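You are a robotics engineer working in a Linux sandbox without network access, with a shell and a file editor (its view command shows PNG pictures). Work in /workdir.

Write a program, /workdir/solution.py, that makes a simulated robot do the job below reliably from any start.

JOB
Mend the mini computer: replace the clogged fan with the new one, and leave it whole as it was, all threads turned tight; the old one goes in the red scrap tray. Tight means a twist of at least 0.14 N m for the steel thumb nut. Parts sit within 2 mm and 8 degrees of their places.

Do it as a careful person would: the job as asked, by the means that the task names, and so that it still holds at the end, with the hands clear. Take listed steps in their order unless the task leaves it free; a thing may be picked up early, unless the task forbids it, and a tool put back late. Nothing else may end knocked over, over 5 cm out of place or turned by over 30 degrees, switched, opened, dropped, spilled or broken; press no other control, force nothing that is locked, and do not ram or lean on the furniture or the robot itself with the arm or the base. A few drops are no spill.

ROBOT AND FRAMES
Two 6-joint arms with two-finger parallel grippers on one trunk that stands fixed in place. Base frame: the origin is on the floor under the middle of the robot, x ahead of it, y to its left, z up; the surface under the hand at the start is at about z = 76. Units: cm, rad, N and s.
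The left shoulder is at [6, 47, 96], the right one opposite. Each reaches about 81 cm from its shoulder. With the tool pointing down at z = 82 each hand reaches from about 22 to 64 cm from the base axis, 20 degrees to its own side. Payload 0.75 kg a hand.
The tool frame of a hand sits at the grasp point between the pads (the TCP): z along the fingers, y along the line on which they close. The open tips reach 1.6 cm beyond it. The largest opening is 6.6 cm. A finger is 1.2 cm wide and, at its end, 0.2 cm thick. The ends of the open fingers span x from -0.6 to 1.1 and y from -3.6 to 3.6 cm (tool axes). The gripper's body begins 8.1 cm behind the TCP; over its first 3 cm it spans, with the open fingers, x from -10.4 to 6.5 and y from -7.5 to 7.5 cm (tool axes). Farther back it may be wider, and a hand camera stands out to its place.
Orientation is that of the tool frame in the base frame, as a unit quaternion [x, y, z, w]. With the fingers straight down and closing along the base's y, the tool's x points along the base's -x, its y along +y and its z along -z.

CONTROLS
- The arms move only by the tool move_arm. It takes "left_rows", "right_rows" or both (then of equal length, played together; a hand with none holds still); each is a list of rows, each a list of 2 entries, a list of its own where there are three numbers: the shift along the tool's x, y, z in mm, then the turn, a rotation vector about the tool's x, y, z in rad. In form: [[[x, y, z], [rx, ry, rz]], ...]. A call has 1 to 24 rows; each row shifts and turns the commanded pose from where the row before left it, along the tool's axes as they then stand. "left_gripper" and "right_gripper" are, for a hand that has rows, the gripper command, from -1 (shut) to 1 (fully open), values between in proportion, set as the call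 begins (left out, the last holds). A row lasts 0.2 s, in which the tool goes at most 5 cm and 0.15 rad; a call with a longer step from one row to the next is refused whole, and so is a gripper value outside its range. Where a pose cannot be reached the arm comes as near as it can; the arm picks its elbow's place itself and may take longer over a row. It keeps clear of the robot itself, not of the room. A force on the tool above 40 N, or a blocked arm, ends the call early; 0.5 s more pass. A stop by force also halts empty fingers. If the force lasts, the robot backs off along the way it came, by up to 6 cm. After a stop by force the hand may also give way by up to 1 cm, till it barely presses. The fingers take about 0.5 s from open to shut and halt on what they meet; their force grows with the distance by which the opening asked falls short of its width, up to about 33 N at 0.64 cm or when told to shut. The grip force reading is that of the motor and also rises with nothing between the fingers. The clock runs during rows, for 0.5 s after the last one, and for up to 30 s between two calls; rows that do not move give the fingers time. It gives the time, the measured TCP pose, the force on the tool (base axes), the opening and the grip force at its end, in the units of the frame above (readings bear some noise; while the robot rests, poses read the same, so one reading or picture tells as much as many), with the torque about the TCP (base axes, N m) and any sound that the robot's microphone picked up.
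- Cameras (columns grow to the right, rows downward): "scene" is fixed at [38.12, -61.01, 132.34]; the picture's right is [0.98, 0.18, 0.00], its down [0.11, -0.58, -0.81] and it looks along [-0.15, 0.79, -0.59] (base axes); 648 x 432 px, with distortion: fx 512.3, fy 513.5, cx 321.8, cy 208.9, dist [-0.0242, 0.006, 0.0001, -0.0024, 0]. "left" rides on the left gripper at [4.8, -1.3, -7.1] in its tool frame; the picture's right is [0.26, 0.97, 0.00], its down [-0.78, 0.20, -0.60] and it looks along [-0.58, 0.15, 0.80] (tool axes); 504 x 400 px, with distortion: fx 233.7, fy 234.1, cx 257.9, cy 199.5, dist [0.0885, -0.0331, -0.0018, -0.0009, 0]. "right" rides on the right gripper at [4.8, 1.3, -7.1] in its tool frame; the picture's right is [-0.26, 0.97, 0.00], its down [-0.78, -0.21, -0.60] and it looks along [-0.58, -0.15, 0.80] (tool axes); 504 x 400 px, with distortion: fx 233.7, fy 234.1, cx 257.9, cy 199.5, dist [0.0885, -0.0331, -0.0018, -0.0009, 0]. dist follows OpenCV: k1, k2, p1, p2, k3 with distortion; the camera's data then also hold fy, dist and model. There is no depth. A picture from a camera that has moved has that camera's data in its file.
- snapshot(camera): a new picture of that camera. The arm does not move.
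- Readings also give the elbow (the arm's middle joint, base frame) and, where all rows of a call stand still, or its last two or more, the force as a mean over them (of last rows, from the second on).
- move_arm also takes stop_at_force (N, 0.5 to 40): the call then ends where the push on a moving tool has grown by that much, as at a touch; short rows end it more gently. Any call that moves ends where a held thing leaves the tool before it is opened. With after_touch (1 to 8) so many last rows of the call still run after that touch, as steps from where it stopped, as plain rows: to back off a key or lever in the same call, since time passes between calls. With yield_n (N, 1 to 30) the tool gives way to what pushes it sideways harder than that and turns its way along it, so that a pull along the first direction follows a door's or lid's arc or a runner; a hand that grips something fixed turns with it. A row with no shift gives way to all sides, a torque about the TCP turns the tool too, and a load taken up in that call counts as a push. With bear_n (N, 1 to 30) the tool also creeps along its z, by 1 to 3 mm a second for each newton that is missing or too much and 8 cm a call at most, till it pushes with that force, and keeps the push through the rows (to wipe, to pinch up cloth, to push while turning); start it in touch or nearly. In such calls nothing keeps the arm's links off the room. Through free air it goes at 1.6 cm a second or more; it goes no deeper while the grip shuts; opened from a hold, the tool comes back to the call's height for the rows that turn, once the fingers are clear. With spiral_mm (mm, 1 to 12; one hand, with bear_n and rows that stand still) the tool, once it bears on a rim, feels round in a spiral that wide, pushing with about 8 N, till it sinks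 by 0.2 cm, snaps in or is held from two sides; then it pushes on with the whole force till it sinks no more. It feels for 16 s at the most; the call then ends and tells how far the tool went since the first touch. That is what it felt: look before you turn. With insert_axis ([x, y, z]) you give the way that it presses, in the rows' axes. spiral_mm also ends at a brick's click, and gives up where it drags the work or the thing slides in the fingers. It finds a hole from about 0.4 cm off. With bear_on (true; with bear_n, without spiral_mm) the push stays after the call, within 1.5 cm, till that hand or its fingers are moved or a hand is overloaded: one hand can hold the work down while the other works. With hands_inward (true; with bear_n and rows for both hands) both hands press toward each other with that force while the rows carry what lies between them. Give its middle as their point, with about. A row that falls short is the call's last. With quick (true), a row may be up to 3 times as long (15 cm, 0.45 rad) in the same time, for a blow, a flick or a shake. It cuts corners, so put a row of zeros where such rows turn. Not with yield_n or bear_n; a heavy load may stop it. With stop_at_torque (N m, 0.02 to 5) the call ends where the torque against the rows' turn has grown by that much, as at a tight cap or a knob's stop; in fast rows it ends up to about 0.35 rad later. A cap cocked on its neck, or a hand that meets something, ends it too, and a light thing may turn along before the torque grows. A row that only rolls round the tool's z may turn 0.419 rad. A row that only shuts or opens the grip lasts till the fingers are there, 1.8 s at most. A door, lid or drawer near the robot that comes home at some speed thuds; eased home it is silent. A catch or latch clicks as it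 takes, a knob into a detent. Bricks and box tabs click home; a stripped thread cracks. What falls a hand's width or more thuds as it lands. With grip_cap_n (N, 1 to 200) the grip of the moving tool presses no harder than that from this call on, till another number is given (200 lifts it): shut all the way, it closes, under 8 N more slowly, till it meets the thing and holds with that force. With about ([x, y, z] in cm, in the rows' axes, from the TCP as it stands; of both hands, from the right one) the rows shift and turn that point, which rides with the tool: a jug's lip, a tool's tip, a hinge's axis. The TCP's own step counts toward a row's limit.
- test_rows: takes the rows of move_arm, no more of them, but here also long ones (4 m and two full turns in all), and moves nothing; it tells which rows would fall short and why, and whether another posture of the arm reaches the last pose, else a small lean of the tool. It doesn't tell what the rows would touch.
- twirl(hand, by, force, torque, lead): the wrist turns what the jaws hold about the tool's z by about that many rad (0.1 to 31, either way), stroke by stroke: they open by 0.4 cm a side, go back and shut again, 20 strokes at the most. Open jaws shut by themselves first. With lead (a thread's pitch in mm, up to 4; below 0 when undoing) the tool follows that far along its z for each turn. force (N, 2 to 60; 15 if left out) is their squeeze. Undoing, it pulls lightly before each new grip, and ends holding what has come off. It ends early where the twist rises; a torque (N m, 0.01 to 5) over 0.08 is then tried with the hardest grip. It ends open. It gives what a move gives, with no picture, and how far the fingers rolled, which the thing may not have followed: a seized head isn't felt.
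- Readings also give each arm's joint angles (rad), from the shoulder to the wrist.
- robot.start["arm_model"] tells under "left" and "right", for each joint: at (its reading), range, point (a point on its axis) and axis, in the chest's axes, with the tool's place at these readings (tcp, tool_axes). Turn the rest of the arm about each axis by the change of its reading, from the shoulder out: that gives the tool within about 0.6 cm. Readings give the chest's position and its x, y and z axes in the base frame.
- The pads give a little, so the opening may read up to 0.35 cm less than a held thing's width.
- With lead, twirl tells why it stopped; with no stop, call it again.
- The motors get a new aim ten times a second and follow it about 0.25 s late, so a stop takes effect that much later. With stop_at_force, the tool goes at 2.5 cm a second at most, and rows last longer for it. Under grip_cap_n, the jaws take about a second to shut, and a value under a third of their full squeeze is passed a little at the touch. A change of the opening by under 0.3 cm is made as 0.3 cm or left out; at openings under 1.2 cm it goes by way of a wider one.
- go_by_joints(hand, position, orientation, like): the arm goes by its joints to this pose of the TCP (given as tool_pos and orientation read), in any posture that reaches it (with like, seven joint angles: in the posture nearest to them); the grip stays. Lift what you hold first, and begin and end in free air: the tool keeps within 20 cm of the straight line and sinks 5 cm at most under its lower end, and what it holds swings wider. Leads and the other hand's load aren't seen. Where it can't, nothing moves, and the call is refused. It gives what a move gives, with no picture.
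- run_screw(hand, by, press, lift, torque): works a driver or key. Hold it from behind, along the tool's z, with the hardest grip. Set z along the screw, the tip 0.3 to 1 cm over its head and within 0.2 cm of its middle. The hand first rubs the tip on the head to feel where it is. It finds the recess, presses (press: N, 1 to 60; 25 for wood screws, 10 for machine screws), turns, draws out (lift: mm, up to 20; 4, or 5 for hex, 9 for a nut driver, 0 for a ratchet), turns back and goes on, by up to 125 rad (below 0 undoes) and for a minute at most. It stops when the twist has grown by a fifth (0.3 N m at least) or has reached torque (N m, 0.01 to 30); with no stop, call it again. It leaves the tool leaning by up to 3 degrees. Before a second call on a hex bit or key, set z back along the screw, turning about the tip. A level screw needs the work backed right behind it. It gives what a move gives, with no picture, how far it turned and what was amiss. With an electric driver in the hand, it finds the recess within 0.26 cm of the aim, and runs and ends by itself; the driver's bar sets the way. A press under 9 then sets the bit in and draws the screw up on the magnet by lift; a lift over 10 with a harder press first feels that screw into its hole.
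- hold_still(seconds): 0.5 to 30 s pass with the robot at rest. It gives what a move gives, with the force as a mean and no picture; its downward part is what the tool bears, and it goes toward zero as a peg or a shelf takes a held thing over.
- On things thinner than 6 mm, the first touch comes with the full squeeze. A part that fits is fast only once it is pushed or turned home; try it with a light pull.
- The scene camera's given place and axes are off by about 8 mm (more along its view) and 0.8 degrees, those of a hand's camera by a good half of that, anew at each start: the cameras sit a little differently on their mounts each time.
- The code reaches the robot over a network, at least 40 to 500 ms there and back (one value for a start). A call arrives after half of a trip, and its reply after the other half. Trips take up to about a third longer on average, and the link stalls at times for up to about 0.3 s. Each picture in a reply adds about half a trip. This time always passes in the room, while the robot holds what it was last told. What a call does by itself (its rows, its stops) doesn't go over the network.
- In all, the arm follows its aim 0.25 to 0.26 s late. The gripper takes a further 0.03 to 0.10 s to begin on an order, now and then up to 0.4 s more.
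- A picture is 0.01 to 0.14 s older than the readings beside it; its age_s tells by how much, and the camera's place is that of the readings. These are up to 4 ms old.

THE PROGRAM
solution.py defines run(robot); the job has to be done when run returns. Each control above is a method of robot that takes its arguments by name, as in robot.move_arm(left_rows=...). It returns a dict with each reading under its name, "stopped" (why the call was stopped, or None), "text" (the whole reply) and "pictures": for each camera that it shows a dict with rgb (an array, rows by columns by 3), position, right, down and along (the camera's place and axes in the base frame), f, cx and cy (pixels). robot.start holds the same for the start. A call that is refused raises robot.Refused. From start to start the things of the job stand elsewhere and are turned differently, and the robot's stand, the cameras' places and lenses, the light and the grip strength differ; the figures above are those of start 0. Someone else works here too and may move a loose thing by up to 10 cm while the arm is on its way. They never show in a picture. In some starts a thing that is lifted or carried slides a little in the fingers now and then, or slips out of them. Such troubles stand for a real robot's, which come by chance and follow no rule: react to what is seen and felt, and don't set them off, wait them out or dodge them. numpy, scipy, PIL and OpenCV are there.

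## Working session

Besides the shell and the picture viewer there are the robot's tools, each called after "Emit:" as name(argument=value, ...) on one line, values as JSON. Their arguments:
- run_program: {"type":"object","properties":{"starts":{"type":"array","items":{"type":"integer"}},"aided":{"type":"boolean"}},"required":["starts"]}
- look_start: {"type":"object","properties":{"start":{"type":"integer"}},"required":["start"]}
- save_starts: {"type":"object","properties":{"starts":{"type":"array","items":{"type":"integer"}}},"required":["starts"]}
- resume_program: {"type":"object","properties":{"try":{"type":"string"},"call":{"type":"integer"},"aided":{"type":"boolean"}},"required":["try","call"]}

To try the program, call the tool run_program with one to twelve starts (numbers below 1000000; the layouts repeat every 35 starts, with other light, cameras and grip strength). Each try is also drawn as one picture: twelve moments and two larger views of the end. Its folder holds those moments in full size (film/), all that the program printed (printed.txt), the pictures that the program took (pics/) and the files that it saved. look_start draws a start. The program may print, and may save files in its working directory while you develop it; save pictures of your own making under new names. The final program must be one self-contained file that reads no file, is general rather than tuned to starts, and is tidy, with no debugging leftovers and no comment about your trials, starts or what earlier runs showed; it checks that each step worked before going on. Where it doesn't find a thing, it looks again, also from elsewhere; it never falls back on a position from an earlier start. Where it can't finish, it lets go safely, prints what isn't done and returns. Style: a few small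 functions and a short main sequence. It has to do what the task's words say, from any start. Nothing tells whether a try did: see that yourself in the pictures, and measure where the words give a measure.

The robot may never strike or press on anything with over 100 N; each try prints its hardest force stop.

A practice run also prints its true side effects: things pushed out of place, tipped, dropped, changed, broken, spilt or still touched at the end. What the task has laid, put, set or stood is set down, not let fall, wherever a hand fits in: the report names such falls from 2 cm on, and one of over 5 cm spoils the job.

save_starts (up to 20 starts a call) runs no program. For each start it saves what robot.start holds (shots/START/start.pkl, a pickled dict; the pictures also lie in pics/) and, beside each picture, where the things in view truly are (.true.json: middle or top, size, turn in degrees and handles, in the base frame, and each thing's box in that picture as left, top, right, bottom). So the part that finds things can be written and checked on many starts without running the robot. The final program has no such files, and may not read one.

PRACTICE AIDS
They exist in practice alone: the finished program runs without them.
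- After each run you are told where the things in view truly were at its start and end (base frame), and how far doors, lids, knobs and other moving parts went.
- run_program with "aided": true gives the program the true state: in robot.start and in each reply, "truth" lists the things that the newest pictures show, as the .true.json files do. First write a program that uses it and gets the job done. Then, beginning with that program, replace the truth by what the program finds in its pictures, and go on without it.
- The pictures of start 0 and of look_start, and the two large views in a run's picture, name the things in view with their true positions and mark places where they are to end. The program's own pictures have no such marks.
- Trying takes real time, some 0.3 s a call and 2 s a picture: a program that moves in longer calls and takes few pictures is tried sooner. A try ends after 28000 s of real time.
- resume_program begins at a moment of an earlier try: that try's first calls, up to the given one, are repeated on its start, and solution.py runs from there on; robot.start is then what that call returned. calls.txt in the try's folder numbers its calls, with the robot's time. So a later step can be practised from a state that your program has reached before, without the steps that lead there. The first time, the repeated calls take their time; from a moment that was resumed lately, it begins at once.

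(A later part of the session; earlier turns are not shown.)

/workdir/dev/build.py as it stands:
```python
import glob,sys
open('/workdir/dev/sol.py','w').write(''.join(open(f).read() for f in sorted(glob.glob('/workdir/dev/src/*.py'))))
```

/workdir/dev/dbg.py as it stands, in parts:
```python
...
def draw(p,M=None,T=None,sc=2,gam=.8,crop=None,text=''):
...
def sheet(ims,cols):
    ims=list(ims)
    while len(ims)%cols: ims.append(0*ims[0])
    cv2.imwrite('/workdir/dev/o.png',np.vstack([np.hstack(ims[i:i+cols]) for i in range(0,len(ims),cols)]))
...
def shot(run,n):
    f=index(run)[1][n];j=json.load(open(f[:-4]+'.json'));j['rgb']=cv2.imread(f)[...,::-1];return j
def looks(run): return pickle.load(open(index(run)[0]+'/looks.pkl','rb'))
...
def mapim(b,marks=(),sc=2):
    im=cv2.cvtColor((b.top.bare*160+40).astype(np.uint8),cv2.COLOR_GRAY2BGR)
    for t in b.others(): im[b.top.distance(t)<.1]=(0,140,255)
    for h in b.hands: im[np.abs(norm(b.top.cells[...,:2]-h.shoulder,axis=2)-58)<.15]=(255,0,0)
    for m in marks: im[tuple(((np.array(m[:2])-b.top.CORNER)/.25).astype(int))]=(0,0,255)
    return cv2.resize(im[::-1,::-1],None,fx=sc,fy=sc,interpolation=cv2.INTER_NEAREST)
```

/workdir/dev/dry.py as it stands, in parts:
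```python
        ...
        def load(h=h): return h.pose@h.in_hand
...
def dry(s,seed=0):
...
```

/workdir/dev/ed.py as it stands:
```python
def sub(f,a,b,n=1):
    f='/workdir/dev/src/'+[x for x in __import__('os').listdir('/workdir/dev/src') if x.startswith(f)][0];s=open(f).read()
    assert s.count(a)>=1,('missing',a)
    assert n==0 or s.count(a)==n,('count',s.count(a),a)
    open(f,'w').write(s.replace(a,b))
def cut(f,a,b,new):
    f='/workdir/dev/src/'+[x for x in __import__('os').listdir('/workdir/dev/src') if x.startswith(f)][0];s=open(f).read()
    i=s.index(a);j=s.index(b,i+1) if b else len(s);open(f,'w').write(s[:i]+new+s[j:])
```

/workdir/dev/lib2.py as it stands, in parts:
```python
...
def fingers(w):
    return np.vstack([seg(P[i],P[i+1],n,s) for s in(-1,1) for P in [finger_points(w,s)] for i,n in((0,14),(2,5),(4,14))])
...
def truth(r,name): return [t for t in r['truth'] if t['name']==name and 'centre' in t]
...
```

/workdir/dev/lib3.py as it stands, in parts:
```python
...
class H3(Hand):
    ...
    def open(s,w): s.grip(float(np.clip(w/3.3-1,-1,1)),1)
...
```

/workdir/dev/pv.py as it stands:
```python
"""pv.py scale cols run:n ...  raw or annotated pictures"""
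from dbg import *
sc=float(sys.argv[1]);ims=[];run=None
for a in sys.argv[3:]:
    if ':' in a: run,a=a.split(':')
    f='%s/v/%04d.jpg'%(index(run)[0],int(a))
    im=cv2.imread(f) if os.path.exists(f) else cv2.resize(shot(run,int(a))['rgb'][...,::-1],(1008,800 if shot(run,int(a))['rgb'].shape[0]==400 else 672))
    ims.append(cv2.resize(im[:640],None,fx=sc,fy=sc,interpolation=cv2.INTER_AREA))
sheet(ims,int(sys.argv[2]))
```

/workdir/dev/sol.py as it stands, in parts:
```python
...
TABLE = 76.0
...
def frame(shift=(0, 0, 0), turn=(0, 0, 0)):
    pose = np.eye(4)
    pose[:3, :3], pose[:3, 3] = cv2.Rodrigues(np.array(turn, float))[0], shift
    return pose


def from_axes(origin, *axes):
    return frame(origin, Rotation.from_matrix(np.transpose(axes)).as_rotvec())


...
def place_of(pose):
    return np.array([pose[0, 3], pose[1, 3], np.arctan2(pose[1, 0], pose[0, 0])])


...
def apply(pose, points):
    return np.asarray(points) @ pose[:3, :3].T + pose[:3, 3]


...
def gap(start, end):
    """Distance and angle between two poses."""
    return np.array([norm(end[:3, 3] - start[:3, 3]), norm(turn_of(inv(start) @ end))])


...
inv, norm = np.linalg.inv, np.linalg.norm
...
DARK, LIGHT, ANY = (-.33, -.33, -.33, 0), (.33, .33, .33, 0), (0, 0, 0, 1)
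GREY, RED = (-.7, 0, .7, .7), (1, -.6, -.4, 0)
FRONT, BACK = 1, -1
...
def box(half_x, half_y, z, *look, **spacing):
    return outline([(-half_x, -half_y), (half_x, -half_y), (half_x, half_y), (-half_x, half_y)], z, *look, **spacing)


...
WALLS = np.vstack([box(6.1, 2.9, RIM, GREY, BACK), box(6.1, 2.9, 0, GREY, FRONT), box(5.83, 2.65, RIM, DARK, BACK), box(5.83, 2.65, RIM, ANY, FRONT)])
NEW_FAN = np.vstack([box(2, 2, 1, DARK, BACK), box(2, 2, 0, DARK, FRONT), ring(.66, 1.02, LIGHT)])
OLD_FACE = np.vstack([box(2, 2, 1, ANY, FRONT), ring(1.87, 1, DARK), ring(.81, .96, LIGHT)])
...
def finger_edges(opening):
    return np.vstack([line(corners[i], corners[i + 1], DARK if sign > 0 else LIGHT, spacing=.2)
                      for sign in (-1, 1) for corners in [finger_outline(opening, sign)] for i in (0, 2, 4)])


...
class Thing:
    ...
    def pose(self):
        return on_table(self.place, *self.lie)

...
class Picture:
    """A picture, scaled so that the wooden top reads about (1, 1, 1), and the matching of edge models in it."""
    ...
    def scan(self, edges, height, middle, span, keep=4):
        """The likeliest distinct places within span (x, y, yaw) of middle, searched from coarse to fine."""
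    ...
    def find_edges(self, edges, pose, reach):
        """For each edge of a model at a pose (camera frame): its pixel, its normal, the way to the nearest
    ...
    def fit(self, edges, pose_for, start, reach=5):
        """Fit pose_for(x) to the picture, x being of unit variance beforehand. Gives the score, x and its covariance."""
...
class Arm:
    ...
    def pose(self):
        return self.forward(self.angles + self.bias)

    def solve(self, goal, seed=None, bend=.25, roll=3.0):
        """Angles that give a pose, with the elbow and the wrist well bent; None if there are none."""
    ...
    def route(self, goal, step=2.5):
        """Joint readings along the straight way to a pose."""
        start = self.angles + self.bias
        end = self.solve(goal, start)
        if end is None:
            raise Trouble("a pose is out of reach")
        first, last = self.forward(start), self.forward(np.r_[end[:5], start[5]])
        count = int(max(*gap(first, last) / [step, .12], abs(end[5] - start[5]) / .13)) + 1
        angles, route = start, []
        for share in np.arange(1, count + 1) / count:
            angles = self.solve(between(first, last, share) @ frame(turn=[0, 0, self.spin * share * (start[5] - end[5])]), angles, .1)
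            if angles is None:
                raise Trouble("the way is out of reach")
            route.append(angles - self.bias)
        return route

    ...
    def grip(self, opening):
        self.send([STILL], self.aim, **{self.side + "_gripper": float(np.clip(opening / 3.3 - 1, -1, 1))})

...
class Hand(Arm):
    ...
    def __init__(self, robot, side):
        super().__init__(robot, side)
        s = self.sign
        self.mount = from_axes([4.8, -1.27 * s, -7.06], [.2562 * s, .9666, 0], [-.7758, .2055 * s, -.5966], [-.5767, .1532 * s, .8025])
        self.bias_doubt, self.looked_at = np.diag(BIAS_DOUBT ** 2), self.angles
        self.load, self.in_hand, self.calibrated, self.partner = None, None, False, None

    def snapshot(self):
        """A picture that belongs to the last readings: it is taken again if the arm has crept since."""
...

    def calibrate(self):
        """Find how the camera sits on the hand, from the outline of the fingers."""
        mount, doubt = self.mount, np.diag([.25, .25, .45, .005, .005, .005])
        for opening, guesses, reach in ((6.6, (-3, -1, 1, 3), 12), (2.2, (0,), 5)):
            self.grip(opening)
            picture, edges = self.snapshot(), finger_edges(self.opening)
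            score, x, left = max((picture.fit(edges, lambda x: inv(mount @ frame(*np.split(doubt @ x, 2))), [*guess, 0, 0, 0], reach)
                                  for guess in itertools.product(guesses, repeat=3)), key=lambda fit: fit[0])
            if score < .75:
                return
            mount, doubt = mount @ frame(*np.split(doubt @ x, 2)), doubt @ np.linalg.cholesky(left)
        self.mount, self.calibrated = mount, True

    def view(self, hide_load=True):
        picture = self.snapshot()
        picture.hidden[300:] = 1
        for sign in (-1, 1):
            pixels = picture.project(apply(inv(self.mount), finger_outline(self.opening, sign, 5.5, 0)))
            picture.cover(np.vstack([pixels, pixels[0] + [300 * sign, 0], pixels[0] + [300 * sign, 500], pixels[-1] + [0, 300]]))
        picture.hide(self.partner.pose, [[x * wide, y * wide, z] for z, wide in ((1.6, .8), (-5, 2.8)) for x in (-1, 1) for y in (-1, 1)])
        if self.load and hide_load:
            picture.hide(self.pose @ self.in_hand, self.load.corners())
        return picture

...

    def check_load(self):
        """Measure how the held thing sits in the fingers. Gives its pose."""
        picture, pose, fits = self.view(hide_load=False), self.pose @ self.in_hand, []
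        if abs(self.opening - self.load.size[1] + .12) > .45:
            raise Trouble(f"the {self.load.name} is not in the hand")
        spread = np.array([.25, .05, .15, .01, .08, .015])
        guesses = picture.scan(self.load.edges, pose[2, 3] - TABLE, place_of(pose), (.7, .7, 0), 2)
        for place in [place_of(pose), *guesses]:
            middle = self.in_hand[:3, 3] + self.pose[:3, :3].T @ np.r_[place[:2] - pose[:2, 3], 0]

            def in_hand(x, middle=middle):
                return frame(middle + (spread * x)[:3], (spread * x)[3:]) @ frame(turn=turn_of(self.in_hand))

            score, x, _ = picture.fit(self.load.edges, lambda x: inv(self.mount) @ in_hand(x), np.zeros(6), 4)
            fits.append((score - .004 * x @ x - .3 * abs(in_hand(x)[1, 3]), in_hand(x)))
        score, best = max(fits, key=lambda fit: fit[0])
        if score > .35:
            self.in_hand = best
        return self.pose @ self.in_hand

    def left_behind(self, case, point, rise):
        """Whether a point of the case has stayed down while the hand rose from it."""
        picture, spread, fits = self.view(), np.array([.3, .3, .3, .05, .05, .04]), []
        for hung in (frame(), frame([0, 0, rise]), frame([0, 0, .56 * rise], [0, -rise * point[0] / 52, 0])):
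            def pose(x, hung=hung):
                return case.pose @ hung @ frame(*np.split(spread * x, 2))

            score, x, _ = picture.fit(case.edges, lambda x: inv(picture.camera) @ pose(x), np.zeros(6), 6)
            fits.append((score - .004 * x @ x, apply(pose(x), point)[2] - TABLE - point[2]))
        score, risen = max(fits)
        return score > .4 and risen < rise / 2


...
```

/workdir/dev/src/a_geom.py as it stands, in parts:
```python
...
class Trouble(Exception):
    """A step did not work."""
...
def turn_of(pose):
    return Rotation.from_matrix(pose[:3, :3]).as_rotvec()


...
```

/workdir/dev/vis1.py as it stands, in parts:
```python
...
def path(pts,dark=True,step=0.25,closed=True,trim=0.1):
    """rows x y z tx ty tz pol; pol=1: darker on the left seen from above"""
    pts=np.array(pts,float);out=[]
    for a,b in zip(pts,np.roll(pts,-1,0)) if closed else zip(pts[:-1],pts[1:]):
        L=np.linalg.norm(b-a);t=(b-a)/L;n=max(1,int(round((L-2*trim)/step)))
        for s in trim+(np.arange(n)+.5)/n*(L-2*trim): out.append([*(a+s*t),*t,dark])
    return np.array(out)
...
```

```bash
cd /workdir/runs; awk '$1>=415 && $1<=435' 038_start13/log.txt | cut -c1-170; grep -h "load left new fan" 038*/log.txt | cut -c1-150; cd ../dev; python pv.py 0.5 3 038_start13:424 432 442 444 461 038_start3:412
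```

```text
 415  730.9       look left new fan True s 0.90 n 72 [34.52  0.87  0.28]  err [-0.08  0.17  0.  ] 1.1 tilt 0 tool [-0.35  0.09  3.02]
 417  733.0     look left new fan True s 0.84 n 72 [34.52  0.87  0.28]  err [-0.08  0.17 -0.  ] 1.1 tilt 0 tool [-0.31  0.03  1.88]
 418  735.1     grip left 0 3.89
 418  735.1 approach  left case [-0.  -0.3  3.4] 3.3
 421  745.4   find  left case
 422  745.4     look left case True s 0.87 n 212 [39.29 12.83  0.98]  err [-0.01  0.13 -0.  ] 0.4 tilt 0 tool [-0.04 -0.64 10.92]
 424  749.5   look left case True s 0.89 n 169 [39.1  12.73  0.98]  err [-0.2   0.03 -0.  ] 0.3 tilt 0 tool [-0.08 -0.2   6.64]
 425  749.5 load left new fan s 0.53 n 55 [ 0.61 -0.05  2.05] at [38.67 12.86 80.6 ] tilt 3.5 err [-0.43  0.16  0.4 ] 0.2 tilt 2
 427  752.3 look left case True s 0.86 n 166 [39.06 12.86  0.98]  err [-0.24  0.16 -0.  ] 0.3 tilt 0 tool [ 0.05 -0.51  4.89]
 429  754.6 look left case True s 0.85 n 159 [39.09 12.86  0.98]  err [-0.21  0.16 -0.  ] 0.4 tilt 0 tool [ 0.3  -0.4   4.18]
 431  756.6 look left case True s 0.84 n 179 [39.12 12.88  0.99]  err [-0.18  0.18 -0.  ] 0.5 tilt 0 tool [ 0.22 -0.52  4.17]
 433  758.7 look left case True s 0.84 n 177 [39.07 12.87  0.98]  err [-0.23  0.17 -0.  ] 0.4 tilt 0 tool [ 0.03 -0.49  4.21]
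 435  762.2 press left 12 F 19.6 z 80.00
 386  722.6 load left new fan s 0.69 n 53 [0.25 0.   2.03] at [38.01  7.67 80.77] tilt 0.1 err [-0.39 -0.03 -0.03] -0.4 tilt 1
 425  749.5 load left new fan s 0.53 n 55 [ 0.61 -0.05  2.05] at [38.67 12.86 80.6 ] tilt 3.5 err [-0.43  0.16  0.4 ] 0.2 tilt 2
 442  769.0 load left new fan s 0.38 n 55 [0.78 0.07 2.06] at [39.04 13.05 77.79] tilt 1.1 err [-0.56  0.55  0.39] 0.6 tilt 5
 461  789.7 load left new fan s 0.07 n 55 [0.78 0.07 2.06] at [39.09 12.92 77.52] tilt 0.3 err [-0.71  0.62  0.12] 0.4 tilt 6
 480  815.8       load left new fan s 0.39 n 55 [ 0.45 -0.06  2.03] at [47.54 10.19 79.46] tilt 0.8 err [0.04 0.19 0.36] -0.0 tilt 4
 500  846.6 load left new fan s 0.66 n 54 [ 0.32 -0.01  2.14] at [39.5  12.91 80.69] tilt 0.1 err [-0.1   0.31 -0.01] 0.7 tilt 1
 483  761.3 load left new fan s 0.76 n 53 [0.33 0.01 1.93] at [40.39  3.83 80.51] tilt 0.3 err [-0.11  0.03  0.01] 0.5 tilt 1
 382  606.8 load left new fan s 0.79 n 53 [0.23 0.02 1.95] at [45.06 12.92 80.49] tilt 0.5 err [-0.14 -0.28 -0.11] -0.1 tilt 0
 356  657.3 load left new fan s 0.79 n 55 [0.44 0.01 2.06] at [41.76  7.75 80.75] tilt 0.5 err [-1.14 -1.15 -0.05] -0.7 tilt 1
 440  755.2 load left new fan s 0.78 n 55 [0.29 0.   2.09] at [37.71  4.26 80.54] tilt 0.2 err [-0.19  0.16 -0.06] -1.1 tilt 0Traceback (most recent call last):
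  File "/workdir/dev/pv.py", line 7, in <module>
    im=cv2.imread(f) if os.path.exists(f) else cv2.resize(shot(run,int(a))['rgb'][...,::-1],(1008,800 if shot(run,int(a))['rgb'].shape[0]==400 else 672))
                                                          ~~~~^^^^^^^^^^^^
  File "/workdir/dev/dbg.py", line 34, in shot
    f=index(run)[1][n];j=json.load(open(f[:-4]+'.json'));j['rgb']=cv2.imread(f)[...,::-1];return j
      ~~~~~~~~~~~~~^^^
KeyError: 432
```

View /workdir/dev/o.png

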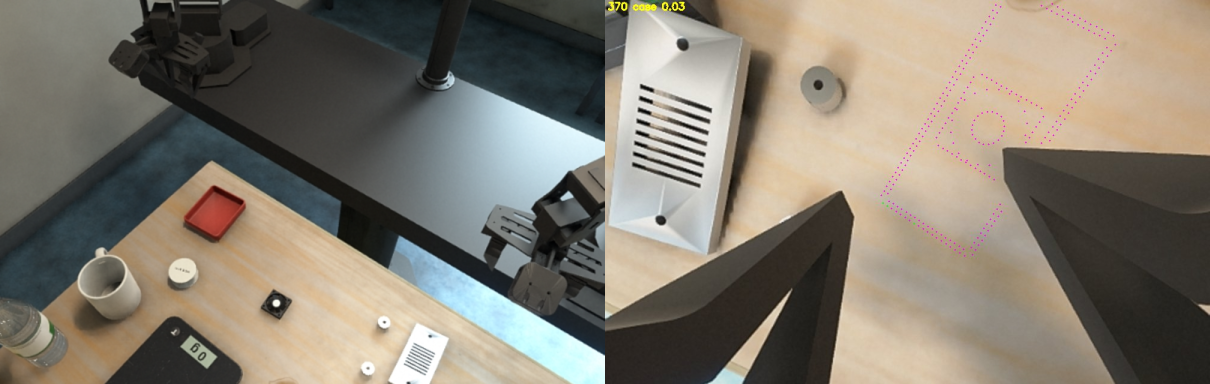

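```bash
cd /workdir/dev; python - <<'E'
from dbg import *
ims=[]
for r,n in (('038_start13',425),('038_start13',442),('038_start13',480),('038_start13',500),('038_start11',386),('038_start14',483)):
    ims.append(cv2.imread('/workdir/runs/%s/v/%04d.jpg'%(r,n))[130:480,320:760])
sheet(ims,3)
E
```

```text
(no output)
```

View /workdir/dev/o.png

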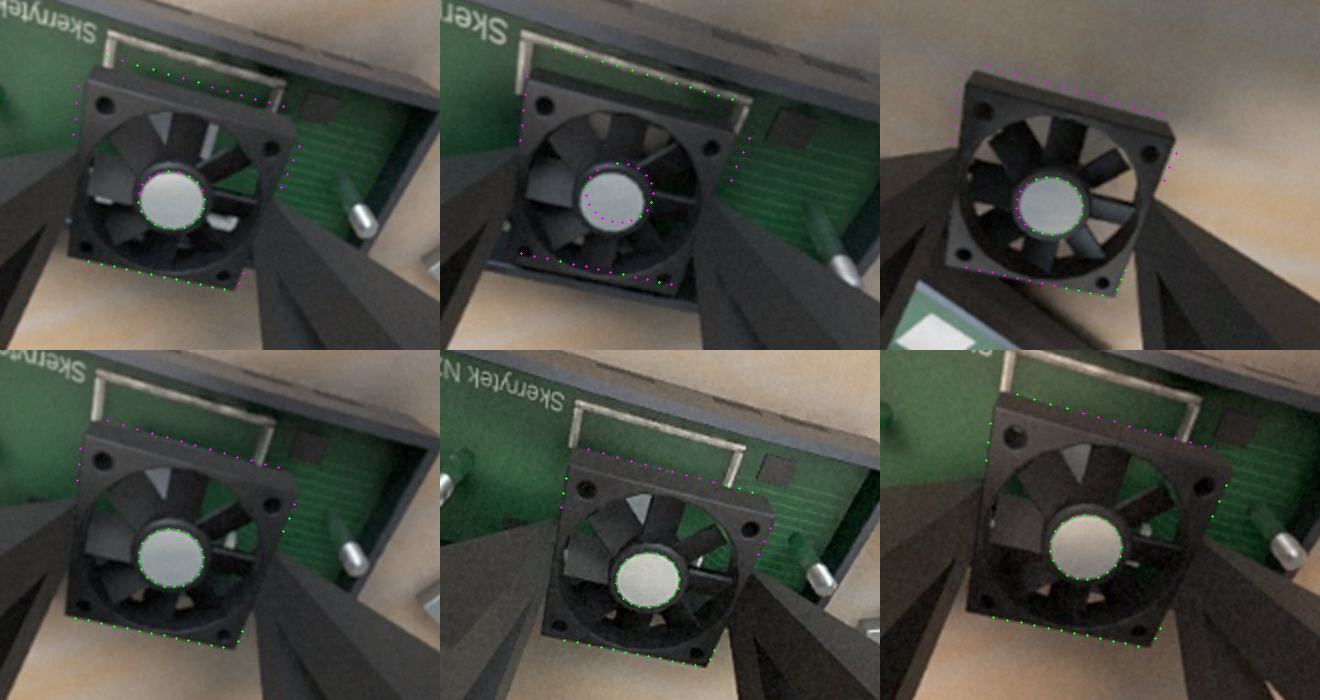

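```bash
cd /workdir/dev; cp -r src src_038; python - <<'E'
from ed import *
sub('b','GREY, RED = (-.7, 0, .7, .7), (1, -.6, -.4, 0)','GREY, RED, BLACK = (-.7, 0, .7, .7), (1, -.6, -.4, 0), (.3, -1.4, .5, 0)')
sub('b','NEW_FAN = np.vstack([box(2, 2, 1, DARK, BACK), box(2, 2, 0, DARK, FRONT)','NEW_FAN = np.vstack([box(2, 2, 1, BLACK, BACK), box(2, 2, 0, BLACK, FRONT)')
sub('d','end = self.solve(goal, start)','end = self.solve(goal)')
cut('e','        self.mount = from_axes','        self.bias_doubt','''        self.mount = from_axes([4.8, -1.27 * s, -7.06], [.2562 * s, .9666, 0], [-.7758, .2055 * s, -.5966], [-.5767, .1532 * s, .8025])
''')
sub('e','self.load, self.in_hand, self.calibrated, self.partner = None, None, False, None','self.load, self.in_hand, self.partner, self.mount_score = None, None, None, 0')
cut('e','    def calibrate','    def view','''    def calibrate(self):
        """Find how the camera sits on the hand, from the outline of the fingers. The best match so far is kept."""
        mount, doubt, least = self.mount, np.diag([.25, .25, .45, .005, .005, .005]), 1
        for opening, guesses, reach in ((6.6, (-3, -1, 1, 3), 12), (2.2, (0,), 5)):
            self.grip(opening)
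            picture, edges = self.snapshot(), finger_edges(self.opening)
            score, x, left = max((picture.fit(edges, lambda x: inv(mount @ frame(*np.split(doubt @ x, 2))), [*guess, 0, 0, 0], reach)
                                  for guess in itertools.product(guesses, repeat=3)), key=lambda fit: fit[0])
            mount, doubt, least = mount @ frame(*np.split(doubt @ x, 2)), doubt @ np.linalg.cholesky(left), min(least, score)
        if least > max(self.mount_score, .6):
            self.mount, self.mount_score = mount, least

''')
cut('e','        spread = np.array([.25, .05, .15, .01, .08, .015])','            def in_hand','''        spread = np.array([.25, .05, .2, .01, .08, .015])
        guesses = [pose[:3, 3]] + [np.r_[place[:2], TABLE + height] for height in pose[2, 3] - TABLE - np.array([-.4, 0, .4, .8])
                                   for place in picture.scan(self.load.edges, height, place_of(pose), (.7, .7, 0), 2)]
        for guess in guesses:
            middle = apply(inv(self.pose), guess)

''')
sub('e','fits.append((score - .004 * x @ x - .3 * abs(in_hand(x)[1, 3]), in_hand(x)))','fits.append((score - .004 * x @ x - .3 * abs(in_hand(x)[1, 3]) - .08 * gap(self.in_hand, in_hand(x))[0], in_hand(x)))')
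E
python build.py; cat > t2.py <<'E'
from dbg import *
import sol,copy
for run in sorted(glob.glob('/workdir/runs/038*')):
    run=os.path.basename(run);L={l[0]:l for l in looks(run) if l[1].startswith('held')}
    out=[]
    for n,name,h,a in pickle.load(open('/workdir/runs/%s/calls.pkl'%run,'rb')):
        if name!='check_load' or n not in L: continue
        def snap(h=h,n=n):
            p=Picture(shot(run,n));p.camera=h.pose@h.mount;return p
        h.snapshot=snap
        if h.load.name=='new fan': h.load.edges=NEW_FAN
        old=h.mount@L[n][4];h.check_load();p=h.view(False);T=inv(h.mount)@h.in_hand
        px,_,way,w,seen=p.find_edges(h.load.edges,T,1.5);s=w@np.exp(-.5*(way/.7)**2)/seen.sum()
        if gap(old,h.in_hand)[0]>.06 or h.load.name=='new fan': print(run,n,L[n][1],'-> %.2f'%s,old[:3,3],h.in_hand[:3,3])
E
python t2.py
```

```text
038_start11 386 held new fan 0.69 -> 0.83 [0.25 0.   2.03] [0.25 0.   2.03]
038_start13 396 held old fan 0.49 -> 0.73 [0.61 0.02 1.88] [ 0.43 -0.02  2.17]
038_start13 425 held new fan 0.53 -> 0.73 [ 0.61 -0.05  2.05] [ 0.37 -0.03  2.4 ]
038_start13 442 held new fan 0.38 -> 0.19 [0.78 0.07 2.06] [ 0.61 -0.05  2.05]
038_start13 461 held new fan 0.07 -> 0.06 [0.78 0.07 2.06] [0.78 0.07 2.06]
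038_start13 480 held new fan 0.39 -> 0.15 [ 0.45 -0.06  2.03] [0.78 0.07 2.06]
038_start13 500 held new fan 0.66 -> 0.75 [ 0.32 -0.01  2.14] [ 0.31 -0.01  2.15]
038_start14 419 held old fan 0.37 -> 0.22 [ 0.48 -0.05  2.17] [0.67 0.   2.17]
038_start14 483 held new fan 0.76 -> 0.85 [0.33 0.01 1.93] [0.33 0.01 1.94]
038_start17 382 held new fan 0.79 -> 0.83 [0.23 0.02 1.95] [0.23 0.02 1.96]Traceback (most recent call last):
  File "/workdir/dev/t2.py", line 6, in <module>
    for n,name,h,a in pickle.load(open('/workdir/runs/%s/calls.pkl'%run,'rb')):
                      ~~~~~~~~~~~^^^^^^^^^^^^^^^^^^^^^^^^^^^^^^^^^^^^^^^^^^^^^
TypeError: 'NoneType' object is not iterable
```

```bash
cd /workdir/dev; cat > t3.py <<'E'
from dbg import *
ims=[]
for run,ns in (('038_start13',(396,425,442,480)),('038_start14',(419,))):
    L={l[0]:l for l in looks(run) if l[1].startswith('held')}
    for n,name,h,a in pickle.load(open('/workdir/runs/%s/calls.pkl'%run,'rb')):
        if name!='check_load' or n not in ns: continue
        def snap(h=h,n=n):
            p=Picture(shot(run,n));p.camera=h.pose@h.mount;return p
        h.snapshot=snap
        if h.load.name=='new fan': h.load.edges=NEW_FAN
        print(n,h.in_hand[:3,3],np.degrees(np.arccos((h.pose@h.in_hand)[2,2])),np.degrees(np.arccos(-h.pose[2,2])))
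        h.check_load();p=h.view(False);T=inv(h.mount)@h.in_hand
        ims.append(draw(p,h.load.edges,T,3,crop=80,text=str(n)))
sheet(ims,3)
E
python t3.py; awk '$1>=400 && $1<=424' ../runs/038_start14/log.txt | cut -c1-170
```

```text
396 [0.44 0.   1.8 ] 0.16511949142252655 0.29923883882268537
425 [0.29 0.   2.  ] 0.5003343277228158 0.575915793840597
442 [ 0.61 -0.05  2.05] 0.6131579873628644 3.55568700062891
480 [0.78 0.07 2.06] 0.10716023235360062 2.516872803407845
419 [0.67 0.   2.17] 0.430750683816062 14.323396154408174
 401  629.4   look left case True s 0.49 n 237 [39.99  4.22 -2.21]  err [-0.41  0.42  0.  ] 1.4 tilt 0 tool [-0.11  0.01  4.53]
 403  631.4   look left case True s 0.51 n 231 [40.    4.22 -2.21]  err [-0.4   0.42  0.  ] 1.4 tilt 0 tool [0.02 0.16 3.75]
 405  633.1   look left case True s 0.53 n 230 [40.03  4.23 -2.21]  err [-0.37  0.43  0.  ] 1.3 tilt 0 tool [0.03 0.14 3.71]
 405  633.1   lift_from_case  old fan 0 1.7
 406  634.6     grip left 0 3.89
 409  639.0     left_behind True 2.21
 411  641.7   press right 0 F 0.2 z 80.08
 412  642.7   grip right 1.6 1.63
 414  647.0   rest  right
 415  650.8 pass_on  old fan right
 415  650.8   park  left 
 418  657.5     set_down  left [29.   -4.    2.09]
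 419  657.5       load left old fan s 0.37 n 83 [ 0.48 -0.05  2.17] at [29.23 -4.   79.36] tilt 0.8 err [-0.27  0.4   0.16] -0.8 tilt 4
 421  661.8       release  left 3.5
 422  662.8         press left 0 F 3.9 z 78.32
 423  664.1         grip left 4.8 4.77
```

View /workdir/dev/o.png

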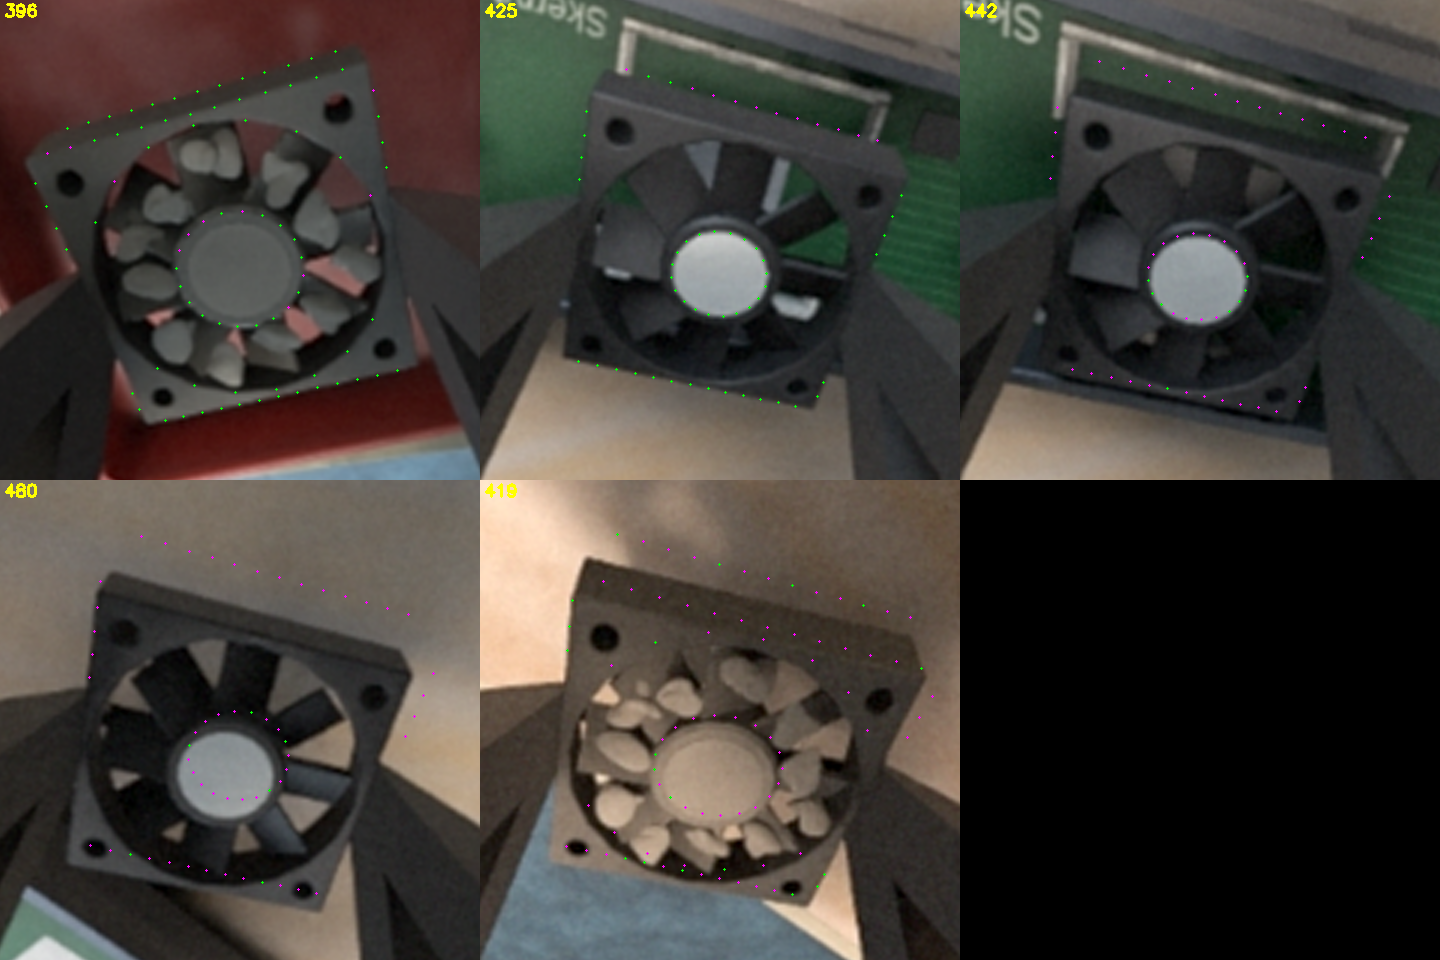

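```bash
cd /workdir/dev; cat > t4.py <<'E'
from dbg import *
for run,ns in (('038_start13',(442,480)),('038_start14',(419,))):
    for n,name,h,a in pickle.load(open('/workdir/runs/%s/calls.pkl'%run,'rb')):
        if name!='check_load' or n not in ns: continue
        def snap(h=h,n=n):
            p=Picture(shot(run,n));p.camera=h.pose@h.mount;return p
        h.snapshot=snap
        if h.load.name=='new fan': h.load.edges=NEW_FAN
        p=h.view(False);print(n,h.in_hand[:3].round(3).tolist())
        fits=[]
        for x,z,t in itertools.product(np.arange(-.3,.9,.15),(1.7,2,2.3,2.6),(-.15,0,.15)):
            f=lambda v:frame([x,0,z]+v[:3]*[.25,.05,.2],[0,t,0]+v[3:]*[.01,.08,.015])@frame(turn=turn_of(h.in_hand))
            s,v,_=p.fit(h.load.edges,lambda v:inv(h.mount)@f(v),np.zeros(6),4);fits.append((round(s,2),f(v)[:3,3].round(2).tolist(),turn_of(f(v)@inv(h.in_hand)).round(2).tolist(),(round(x,2),z,t)))
        for f in sorted(fits)[::-1][:4]: print('  ',f)
        pose=h.pose@h.in_hand
        for height in pose[2, 3] - TABLE - np.array([-.4, 0, .4, .8]):
            print([apply(inv(h.pose),np.r_[pl[:2],TABLE+height]) for pl in p.scan(h.load.edges, height, place_of(pose), (.7, .7, 0), 2)])
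E
python t4.py
```

```text
442 [[0.999, 0.004, -0.052, 0.606], [0.004, -1.0, 0.003, -0.049], [-0.052, -0.003, -0.999, 2.05]]
   (np.float64(0.65), [0.26, -0.01, 2.26], [-0.0, -0.15, -0.0], (np.float64(0.3), 2.3, -0.15))
   (np.float64(0.65), [0.25, -0.01, 2.28], [-0.0, -0.16, -0.0], (np.float64(0.15), 2.3, -0.15))
   (np.float64(0.55), [0.34, -0.01, 2.14], [-0.0, -0.13, -0.0], (np.float64(0.45), 2, -0.15))
   (np.float64(0.55), [0.28, -0.01, 2.26], [-0.0, -0.11, -0.0], (np.float64(0.15), 2.3, 0))
[array([ 0.58, -0.05,  1.65]), array([ 0.59, -0.59,  1.65])]
[array([0.69, 0.08, 2.04]), array([ 0.69, -0.46,  2.04])]
[array([0.38, 0.11, 2.46]), array([ 0.59, -0.38,  2.45])]
[array([0.2 , 0.07, 2.88]), array([ 0.17, -0.8 ,  2.88])]
480 [[0.999, 0.006, -0.044, 0.782], [0.007, -1.0, 0.002, 0.072], [-0.044, -0.002, -0.999, 2.058]]
   (np.float64(0.78), [0.2, -0.0, 2.38], [-0.0, -0.06, -0.0], (np.float64(0.15), 2.3, 0))
   (np.float64(0.77), [0.21, -0.0, 2.37], [-0.0, -0.06, -0.0], (np.float64(0.3), 2.3, 0))
   (np.float64(0.75), [0.22, -0.0, 2.36], [-0.0, -0.06, -0.0], (np.float64(0.45), 2.3, 0))
   (np.float64(0.74), [0.16, 0.01, 2.45], [0.0, -0.09, -0.0], (np.float64(0.15), 2.6, -0.15))
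[array([ 0.47, -0.08,  1.67]), array([ 0.92, -0.23,  1.65])]
[array([ 0.48, -0.08,  2.07]), array([0.48, 0.82, 2.07])]
[array([ 0.2 , -0.08,  2.48]), array([0.2 , 0.82, 2.49])]
[array([0.07, 0.06, 2.89]), array([-0.09,  0.81,  2.9 ])]
419 [[0.0, -0.968, -0.251, 0.672], [-1.0, 0.0, -0.002, 0.0], [0.002, 0.251, -0.968, 2.173]]
   (np.float64(0.47), [0.31, -0.01, 2.39], [-0.0, -0.11, -0.0], (np.float64(0.3), 2.3, -0.15))
   (np.float64(0.44), [0.41, -0.01, 2.27], [0.0, -0.03, -0.0], (np.float64(0.45), 2.3, 0))
   (np.float64(0.44), [0.34, -0.01, 2.35], [-0.0, -0.13, 0.0], (np.float64(0.45), 2.3, -0.15))
   (np.float64(0.43), [0.23, 0.02, 2.51], [0.0, -0.13, -0.0], (np.float64(0.15), 2.6, -0.15))
[array([0.94, 1.44, 1.7 ]), array([1.06, 0.64, 1.67])]
[array([ 0.55, -0.08,  2.21]), array([ 0.84, -0.59,  2.13])]
[array([0.25, 0.03, 2.69]), array([ 0.76, -0.88,  2.56])]
[array([-0.18,  0.06,  3.22]), array([ 0.59, -0.69,  3.02])]
```

```bash
cd /workdir/dev; python - <<'E'
from ed import *
cut('e','    def check_load','    def left_behind','''    def check_load(self):
        """Measure how the held thing sits in the fingers, where it may have slid and swung. Gives its pose."""
        picture, known, spread, best = self.view(hide_load=False), self.in_hand, np.array([.25, .03, .25, .01, .08, .01]), .35
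        if abs(self.opening - self.load.size[1] + .12) > .45:
            raise Trouble(f"the {self.load.name} is not in the hand")

        def in_hand(x):
            return frame(known[:3, 3] * [1, 0, 1] + (spread * x)[:3], (spread * x)[3:]) @ frame(turn=turn_of(known))

        for lean, down, along in itertools.product((0, -1.5, 1.5), (0, 1, 2, -1, 3), (0, -1, 1, -2, 2)):
            score, x, _ = picture.fit(self.load.edges, lambda x: inv(self.mount) @ in_hand(x), [along, 0, down, 0, lean, 0])
            if score - .004 * x @ x > best:
                best, self.in_hand = score - .004 * x @ x, in_hand(x)
            if best > .72:
                break
        return self.pose @ self.in_hand

''')
E
python build.py; sed -i 's/for run in sorted(glob.glob(.\/workdir\/runs\/038\*.)):/for run in sorted(set(glob.glob("\/workdir\/runs\/038*"))-{"\/workdir\/runs\/038_start21"}):/' t2.py; time python t2.py
```

```text
038_start1 357 held lid 0.11 -> 0.86 [0.36 0.   1.93] [0.44 0.01 2.06]
038_start11 386 held new fan 0.69 -> 0.83 [0.25 0.   2.03] [0.25 0.   2.03]
038_start13 396 held old fan 0.49 -> 0.65 [0.61 0.02 1.88] [ 0.46 -0.    2.12]
038_start13 425 held new fan 0.53 -> 0.68 [ 0.61 -0.05  2.05] [ 0.43 -0.01  2.3 ]
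038_start13 442 held new fan 0.38 -> 0.42 [0.78 0.07 2.06] [0.43 0.   1.95]
038_start13 461 held new fan 0.07 -> 0.06 [0.78 0.07 2.06] [0.78 0.07 2.06]
038_start13 480 held new fan 0.39 -> 0.40 [ 0.45 -0.06  2.03] [ 0.51 -0.01  2.03]
038_start13 500 held new fan 0.66 -> 0.75 [ 0.32 -0.01  2.14] [ 0.3  -0.01  2.16]
038_start14 483 held new fan 0.76 -> 0.85 [0.33 0.01 1.93] [0.33 0.01 1.93]
038_start17 382 held new fan 0.79 -> 0.82 [0.23 0.02 1.95] [0.23 0.01 1.95]
038_start3 356 held new fan 0.79 -> 0.88 [0.44 0.01 2.06] [0.44 0.01 2.06]
038_start7 440 held new fan 0.78 -> 0.90 [0.29 0.   2.09] [0.3  0.   2.08]
real	0m19.335s
user	0m18.983s
sys	0m0.252s
```

```bash
cd /workdir/dev; python - <<'E'
from ed import *
cut('e','        for lean, down, along in itertools','            if best > .72','''        for lean, down, along in itertools.product((0, -1.5, 1.5), (0, 1, 2, -1, 3), (0, -1, 1, -2, 2)):
            guess = np.array([along, 0, down, 0, lean, 0])
            score, x, _ = picture.fit(self.load.edges, lambda x: inv(self.mount) @ in_hand(guess + x), np.zeros(6))
            score -= .003 * norm(guess + x) ** 2
            if score > best:
                best, self.in_hand = score, in_hand(guess + x)
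''')
sub('e','if best > .72','if best > .75')
E
python build.py; time python t2.py
```

```text
038_start1 357 held lid 0.11 -> 0.87 [0.36 0.   1.93] [0.44 0.01 2.06]
038_start11 386 held new fan 0.69 -> 0.83 [0.25 0.   2.03] [0.25 0.   2.03]
038_start13 396 held old fan 0.49 -> 0.70 [0.61 0.02 1.88] [ 0.43 -0.01  2.17]
038_start13 425 held new fan 0.53 -> 0.76 [ 0.61 -0.05  2.05] [ 0.35 -0.01  2.42]
038_start13 442 held new fan 0.38 -> 0.65 [0.78 0.07 2.06] [ 0.26 -0.01  2.26]
038_start13 461 held new fan 0.07 -> 0.58 [0.78 0.07 2.06] [0.17 0.   2.2 ]
038_start13 480 held new fan 0.39 -> 0.77 [ 0.45 -0.06  2.03] [ 0.19 -0.    2.38]
038_start13 500 held new fan 0.66 -> 0.75 [ 0.32 -0.01  2.14] [ 0.3  -0.01  2.16]
038_start13 752 held nut 0.76 -> 0.75 [0.2  0.01 1.88] [0.26 0.   1.81]
038_start14 419 held old fan 0.37 -> 0.47 [ 0.48 -0.05  2.17] [0.29 0.   2.43]
038_start14 483 held new fan 0.76 -> 0.85 [0.33 0.01 1.93] [0.33 0.01 1.93]
038_start17 382 held new fan 0.79 -> 0.82 [0.23 0.02 1.95] [0.23 0.01 1.95]
038_start17 448 held nut 0.75 -> 0.75 [0.12 0.01 1.84] [0.17 0.   1.74]
038_start17 454 held nut 0.62 -> 0.64 [0.14 0.02 1.79] [0.2  0.   1.71]
038_start3 265 held nut 0.70 -> 0.73 [0.15 0.01 1.89] [0.22 0.   1.79]
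038_start3 356 held new fan 0.79 -> 0.88 [0.44 0.01 2.06] [0.44 0.01 2.06]
038_start3 429 held nut 0.72 -> 0.76 [0.11 0.01 1.92] [0.17 0.   1.81]
038_start7 440 held new fan 0.78 -> 0.90 [0.29 0.   2.09] [0.3  0.   2.08]
real	0m23.627s
user	0m23.421s
sys	0m0.270s
```

```bash
cd /workdir/dev; python - <<'E'
from ed import *
sub('e','score -= .003 * norm(guess + x) ** 2','score -= .003 * norm(guess + x) ** 2 + .06 * guess.any()')
sub('e','if best > .75','if best > .72')
E
python build.py; time python t2.py; python dry.py 0 all 8 12 22 26 28 29
```

```text
038_start1 357 held lid 0.11 -> 0.87 [0.36 0.   1.93] [0.44 0.01 2.06]
038_start11 386 held new fan 0.69 -> 0.83 [0.25 0.   2.03] [0.25 0.   2.03]
038_start13 396 held old fan 0.49 -> 0.65 [0.61 0.02 1.88] [ 0.46 -0.    2.12]
038_start13 425 held new fan 0.53 -> 0.76 [ 0.61 -0.05  2.05] [ 0.35 -0.01  2.42]
038_start13 442 held new fan 0.38 -> 0.65 [0.78 0.07 2.06] [ 0.26 -0.01  2.26]
038_start13 461 held new fan 0.07 -> 0.58 [0.78 0.07 2.06] [0.17 0.   2.2 ]
038_start13 480 held new fan 0.39 -> 0.77 [ 0.45 -0.06  2.03] [ 0.19 -0.    2.38]
038_start13 500 held new fan 0.66 -> 0.75 [ 0.32 -0.01  2.14] [ 0.3  -0.01  2.16]
038_start14 419 held old fan 0.37 -> 0.47 [ 0.48 -0.05  2.17] [0.29 0.   2.43]
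038_start14 483 held new fan 0.76 -> 0.85 [0.33 0.01 1.93] [0.33 0.01 1.93]
038_start17 382 held new fan 0.79 -> 0.82 [0.23 0.02 1.95] [0.23 0.01 1.95]
038_start3 356 held new fan 0.79 -> 0.88 [0.44 0.01 2.06] [0.44 0.01 2.06]
038_start7 440 held new fan 0.78 -> 0.90 [0.29 0.   2.09] [0.3  0.   2.08]
8 l l:nut(41,17) l:nut(47,18) l:lid(45,26) pull0.5/0.6 l:old fan(40,-10) r:old fan(46,-21) l:new fan(57,30) l:case(42,7) 
12 l l:case(48,13) l:nut(42,19) l:nut(38,14) l:lid(40,27) !scrap old fan: the hands cannot both get at the case !scrap old fan: the hands cannot both get at the case !scrap old fan: the hands cannot both get at the case !scrap old fan: the hands cannot both get at the case !scrap old fan: the hands cannot both get at the case !scrap old fan: the hands cannot both get at the case !scrap old fan: the hands cannot both get at the case !Not done: scrap old fan, fit new fan, put on lid, screw on nut, screw  
22 l l:nut(31,20) l:nut(37,19) l:lid(35,28) pull0.5/0.6 l:old fan(37,-7) {('scrap_old_fan', 'trunk'): 1}
26 l l:nut(32,20) l:nut(31,26) l:lid(39,30) pull0.5/0.6 l:old fan(34,-1) r:old fan(35,-19) r:new fan(34,1) {('scrap_old_fan', 'trunk'): 1}
28 r r:case(41,-9) r:nut(41,-21) r:nut(30,-28) !take off lid: there is no room for the lid !take off lid: there is no room for the lid !take off lid: there is no room for the lid !take off lid: there is no room for the lid !take off lid: there is no room for the lid !take off lid: there is no room for the lid !take off lid: there is no room for the lid !Not done: take off lid, scrap old fan, fit new fan, put on lid, screw  
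29 l l:nut(41,20) l:nut(47,19) l:lid(45,28) pull-0.5/0.6 l:old fan(49,-4) r:old fan(43,-12) r:new fan(40,-1) r:new fan(40,-1) r:new fan(40,-1) r:new fan(40,-1) !fit new fan: the new fan does not get within reach r:new fan(40,-1) r:new fan(40,-1) r:new fan(40,-1) r:new fan(40,-1) !fit new fan: the new fan does not get within reach r:new fan(40,-1) r:new fan(40,-1) r:new fan(40,-1) r:new fan(40,-1) !fit new fan: the new fan does not get within reach r:new fan(40,-1) r:new fan(40,-1) r:new fan(40,-1) r:new fan(40,-1) !fit new fan: the new fan does not get within reach r:new fan(40,-1) r:new fan(40,-1) r:new fan(40,-1) r:new fan(40,-1) !fit new fan: the new fan does not get within reach r:new fan(40,-1) r:new fan(40,-1) r:new fan(40,-1) r:new fan(40,-1) !fit new fan: the new fan does not get within reach r:new fan(40,-1) r:new fan(40,-1) r:new fan(40,-1) r:new fan(40,-1) !fit new fan: the new fan does not get within reach !Not done: fit new fan, put on lid, screw on nut, screw on nut, put cas 
real	0m17.959s
user	0m17.869s
sys	0m0.239s
```

```bash
cd /workdir/dev; cat > t5.py <<'E'
import dry,sol
from dbg import *
ims=[]
for s in (8,12,28,29):
    keep={}
    B=dry.build
    def build(*a,**k): keep['b']=B(*a,**k);return keep['b']
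    dry.build=build;dry.dry(s);dry.build=B;b=keep['b']
    im=mapim(b,[b.truth[k] for k in b.truth]).copy();cv2.putText(im,str(s),(4,20),0,.7,(0,255,255),2);ims.append(im)
    print(s,{k:v.round(1).tolist() for k,v in b.truth.items()})
sheet(ims,2)
E
python t5.py
```

```text
8 {'case': [43.1, 5.6, -2.0], 'tray': [46.9, -21.7, -1.4], 'new fan': [46.4, -7.4, 2.3]}
12 {'case': [51.3, 16.6, -2.1], 'tray': [42.0, -5.2, 1.7], 'new fan': [39.0, 3.9, -3.0]}
28 {'case': [43.7, -5.9, -2.4], 'tray': [30.6, -17.1, -2.8], 'new fan': [50.0, -17.2, 2.8]}
29 {'case': [43.6, 8.3, -1.4], 'tray': [43.0, -12.5, -1.7], 'new fan': [41.7, -2.7, -0.4]}
```

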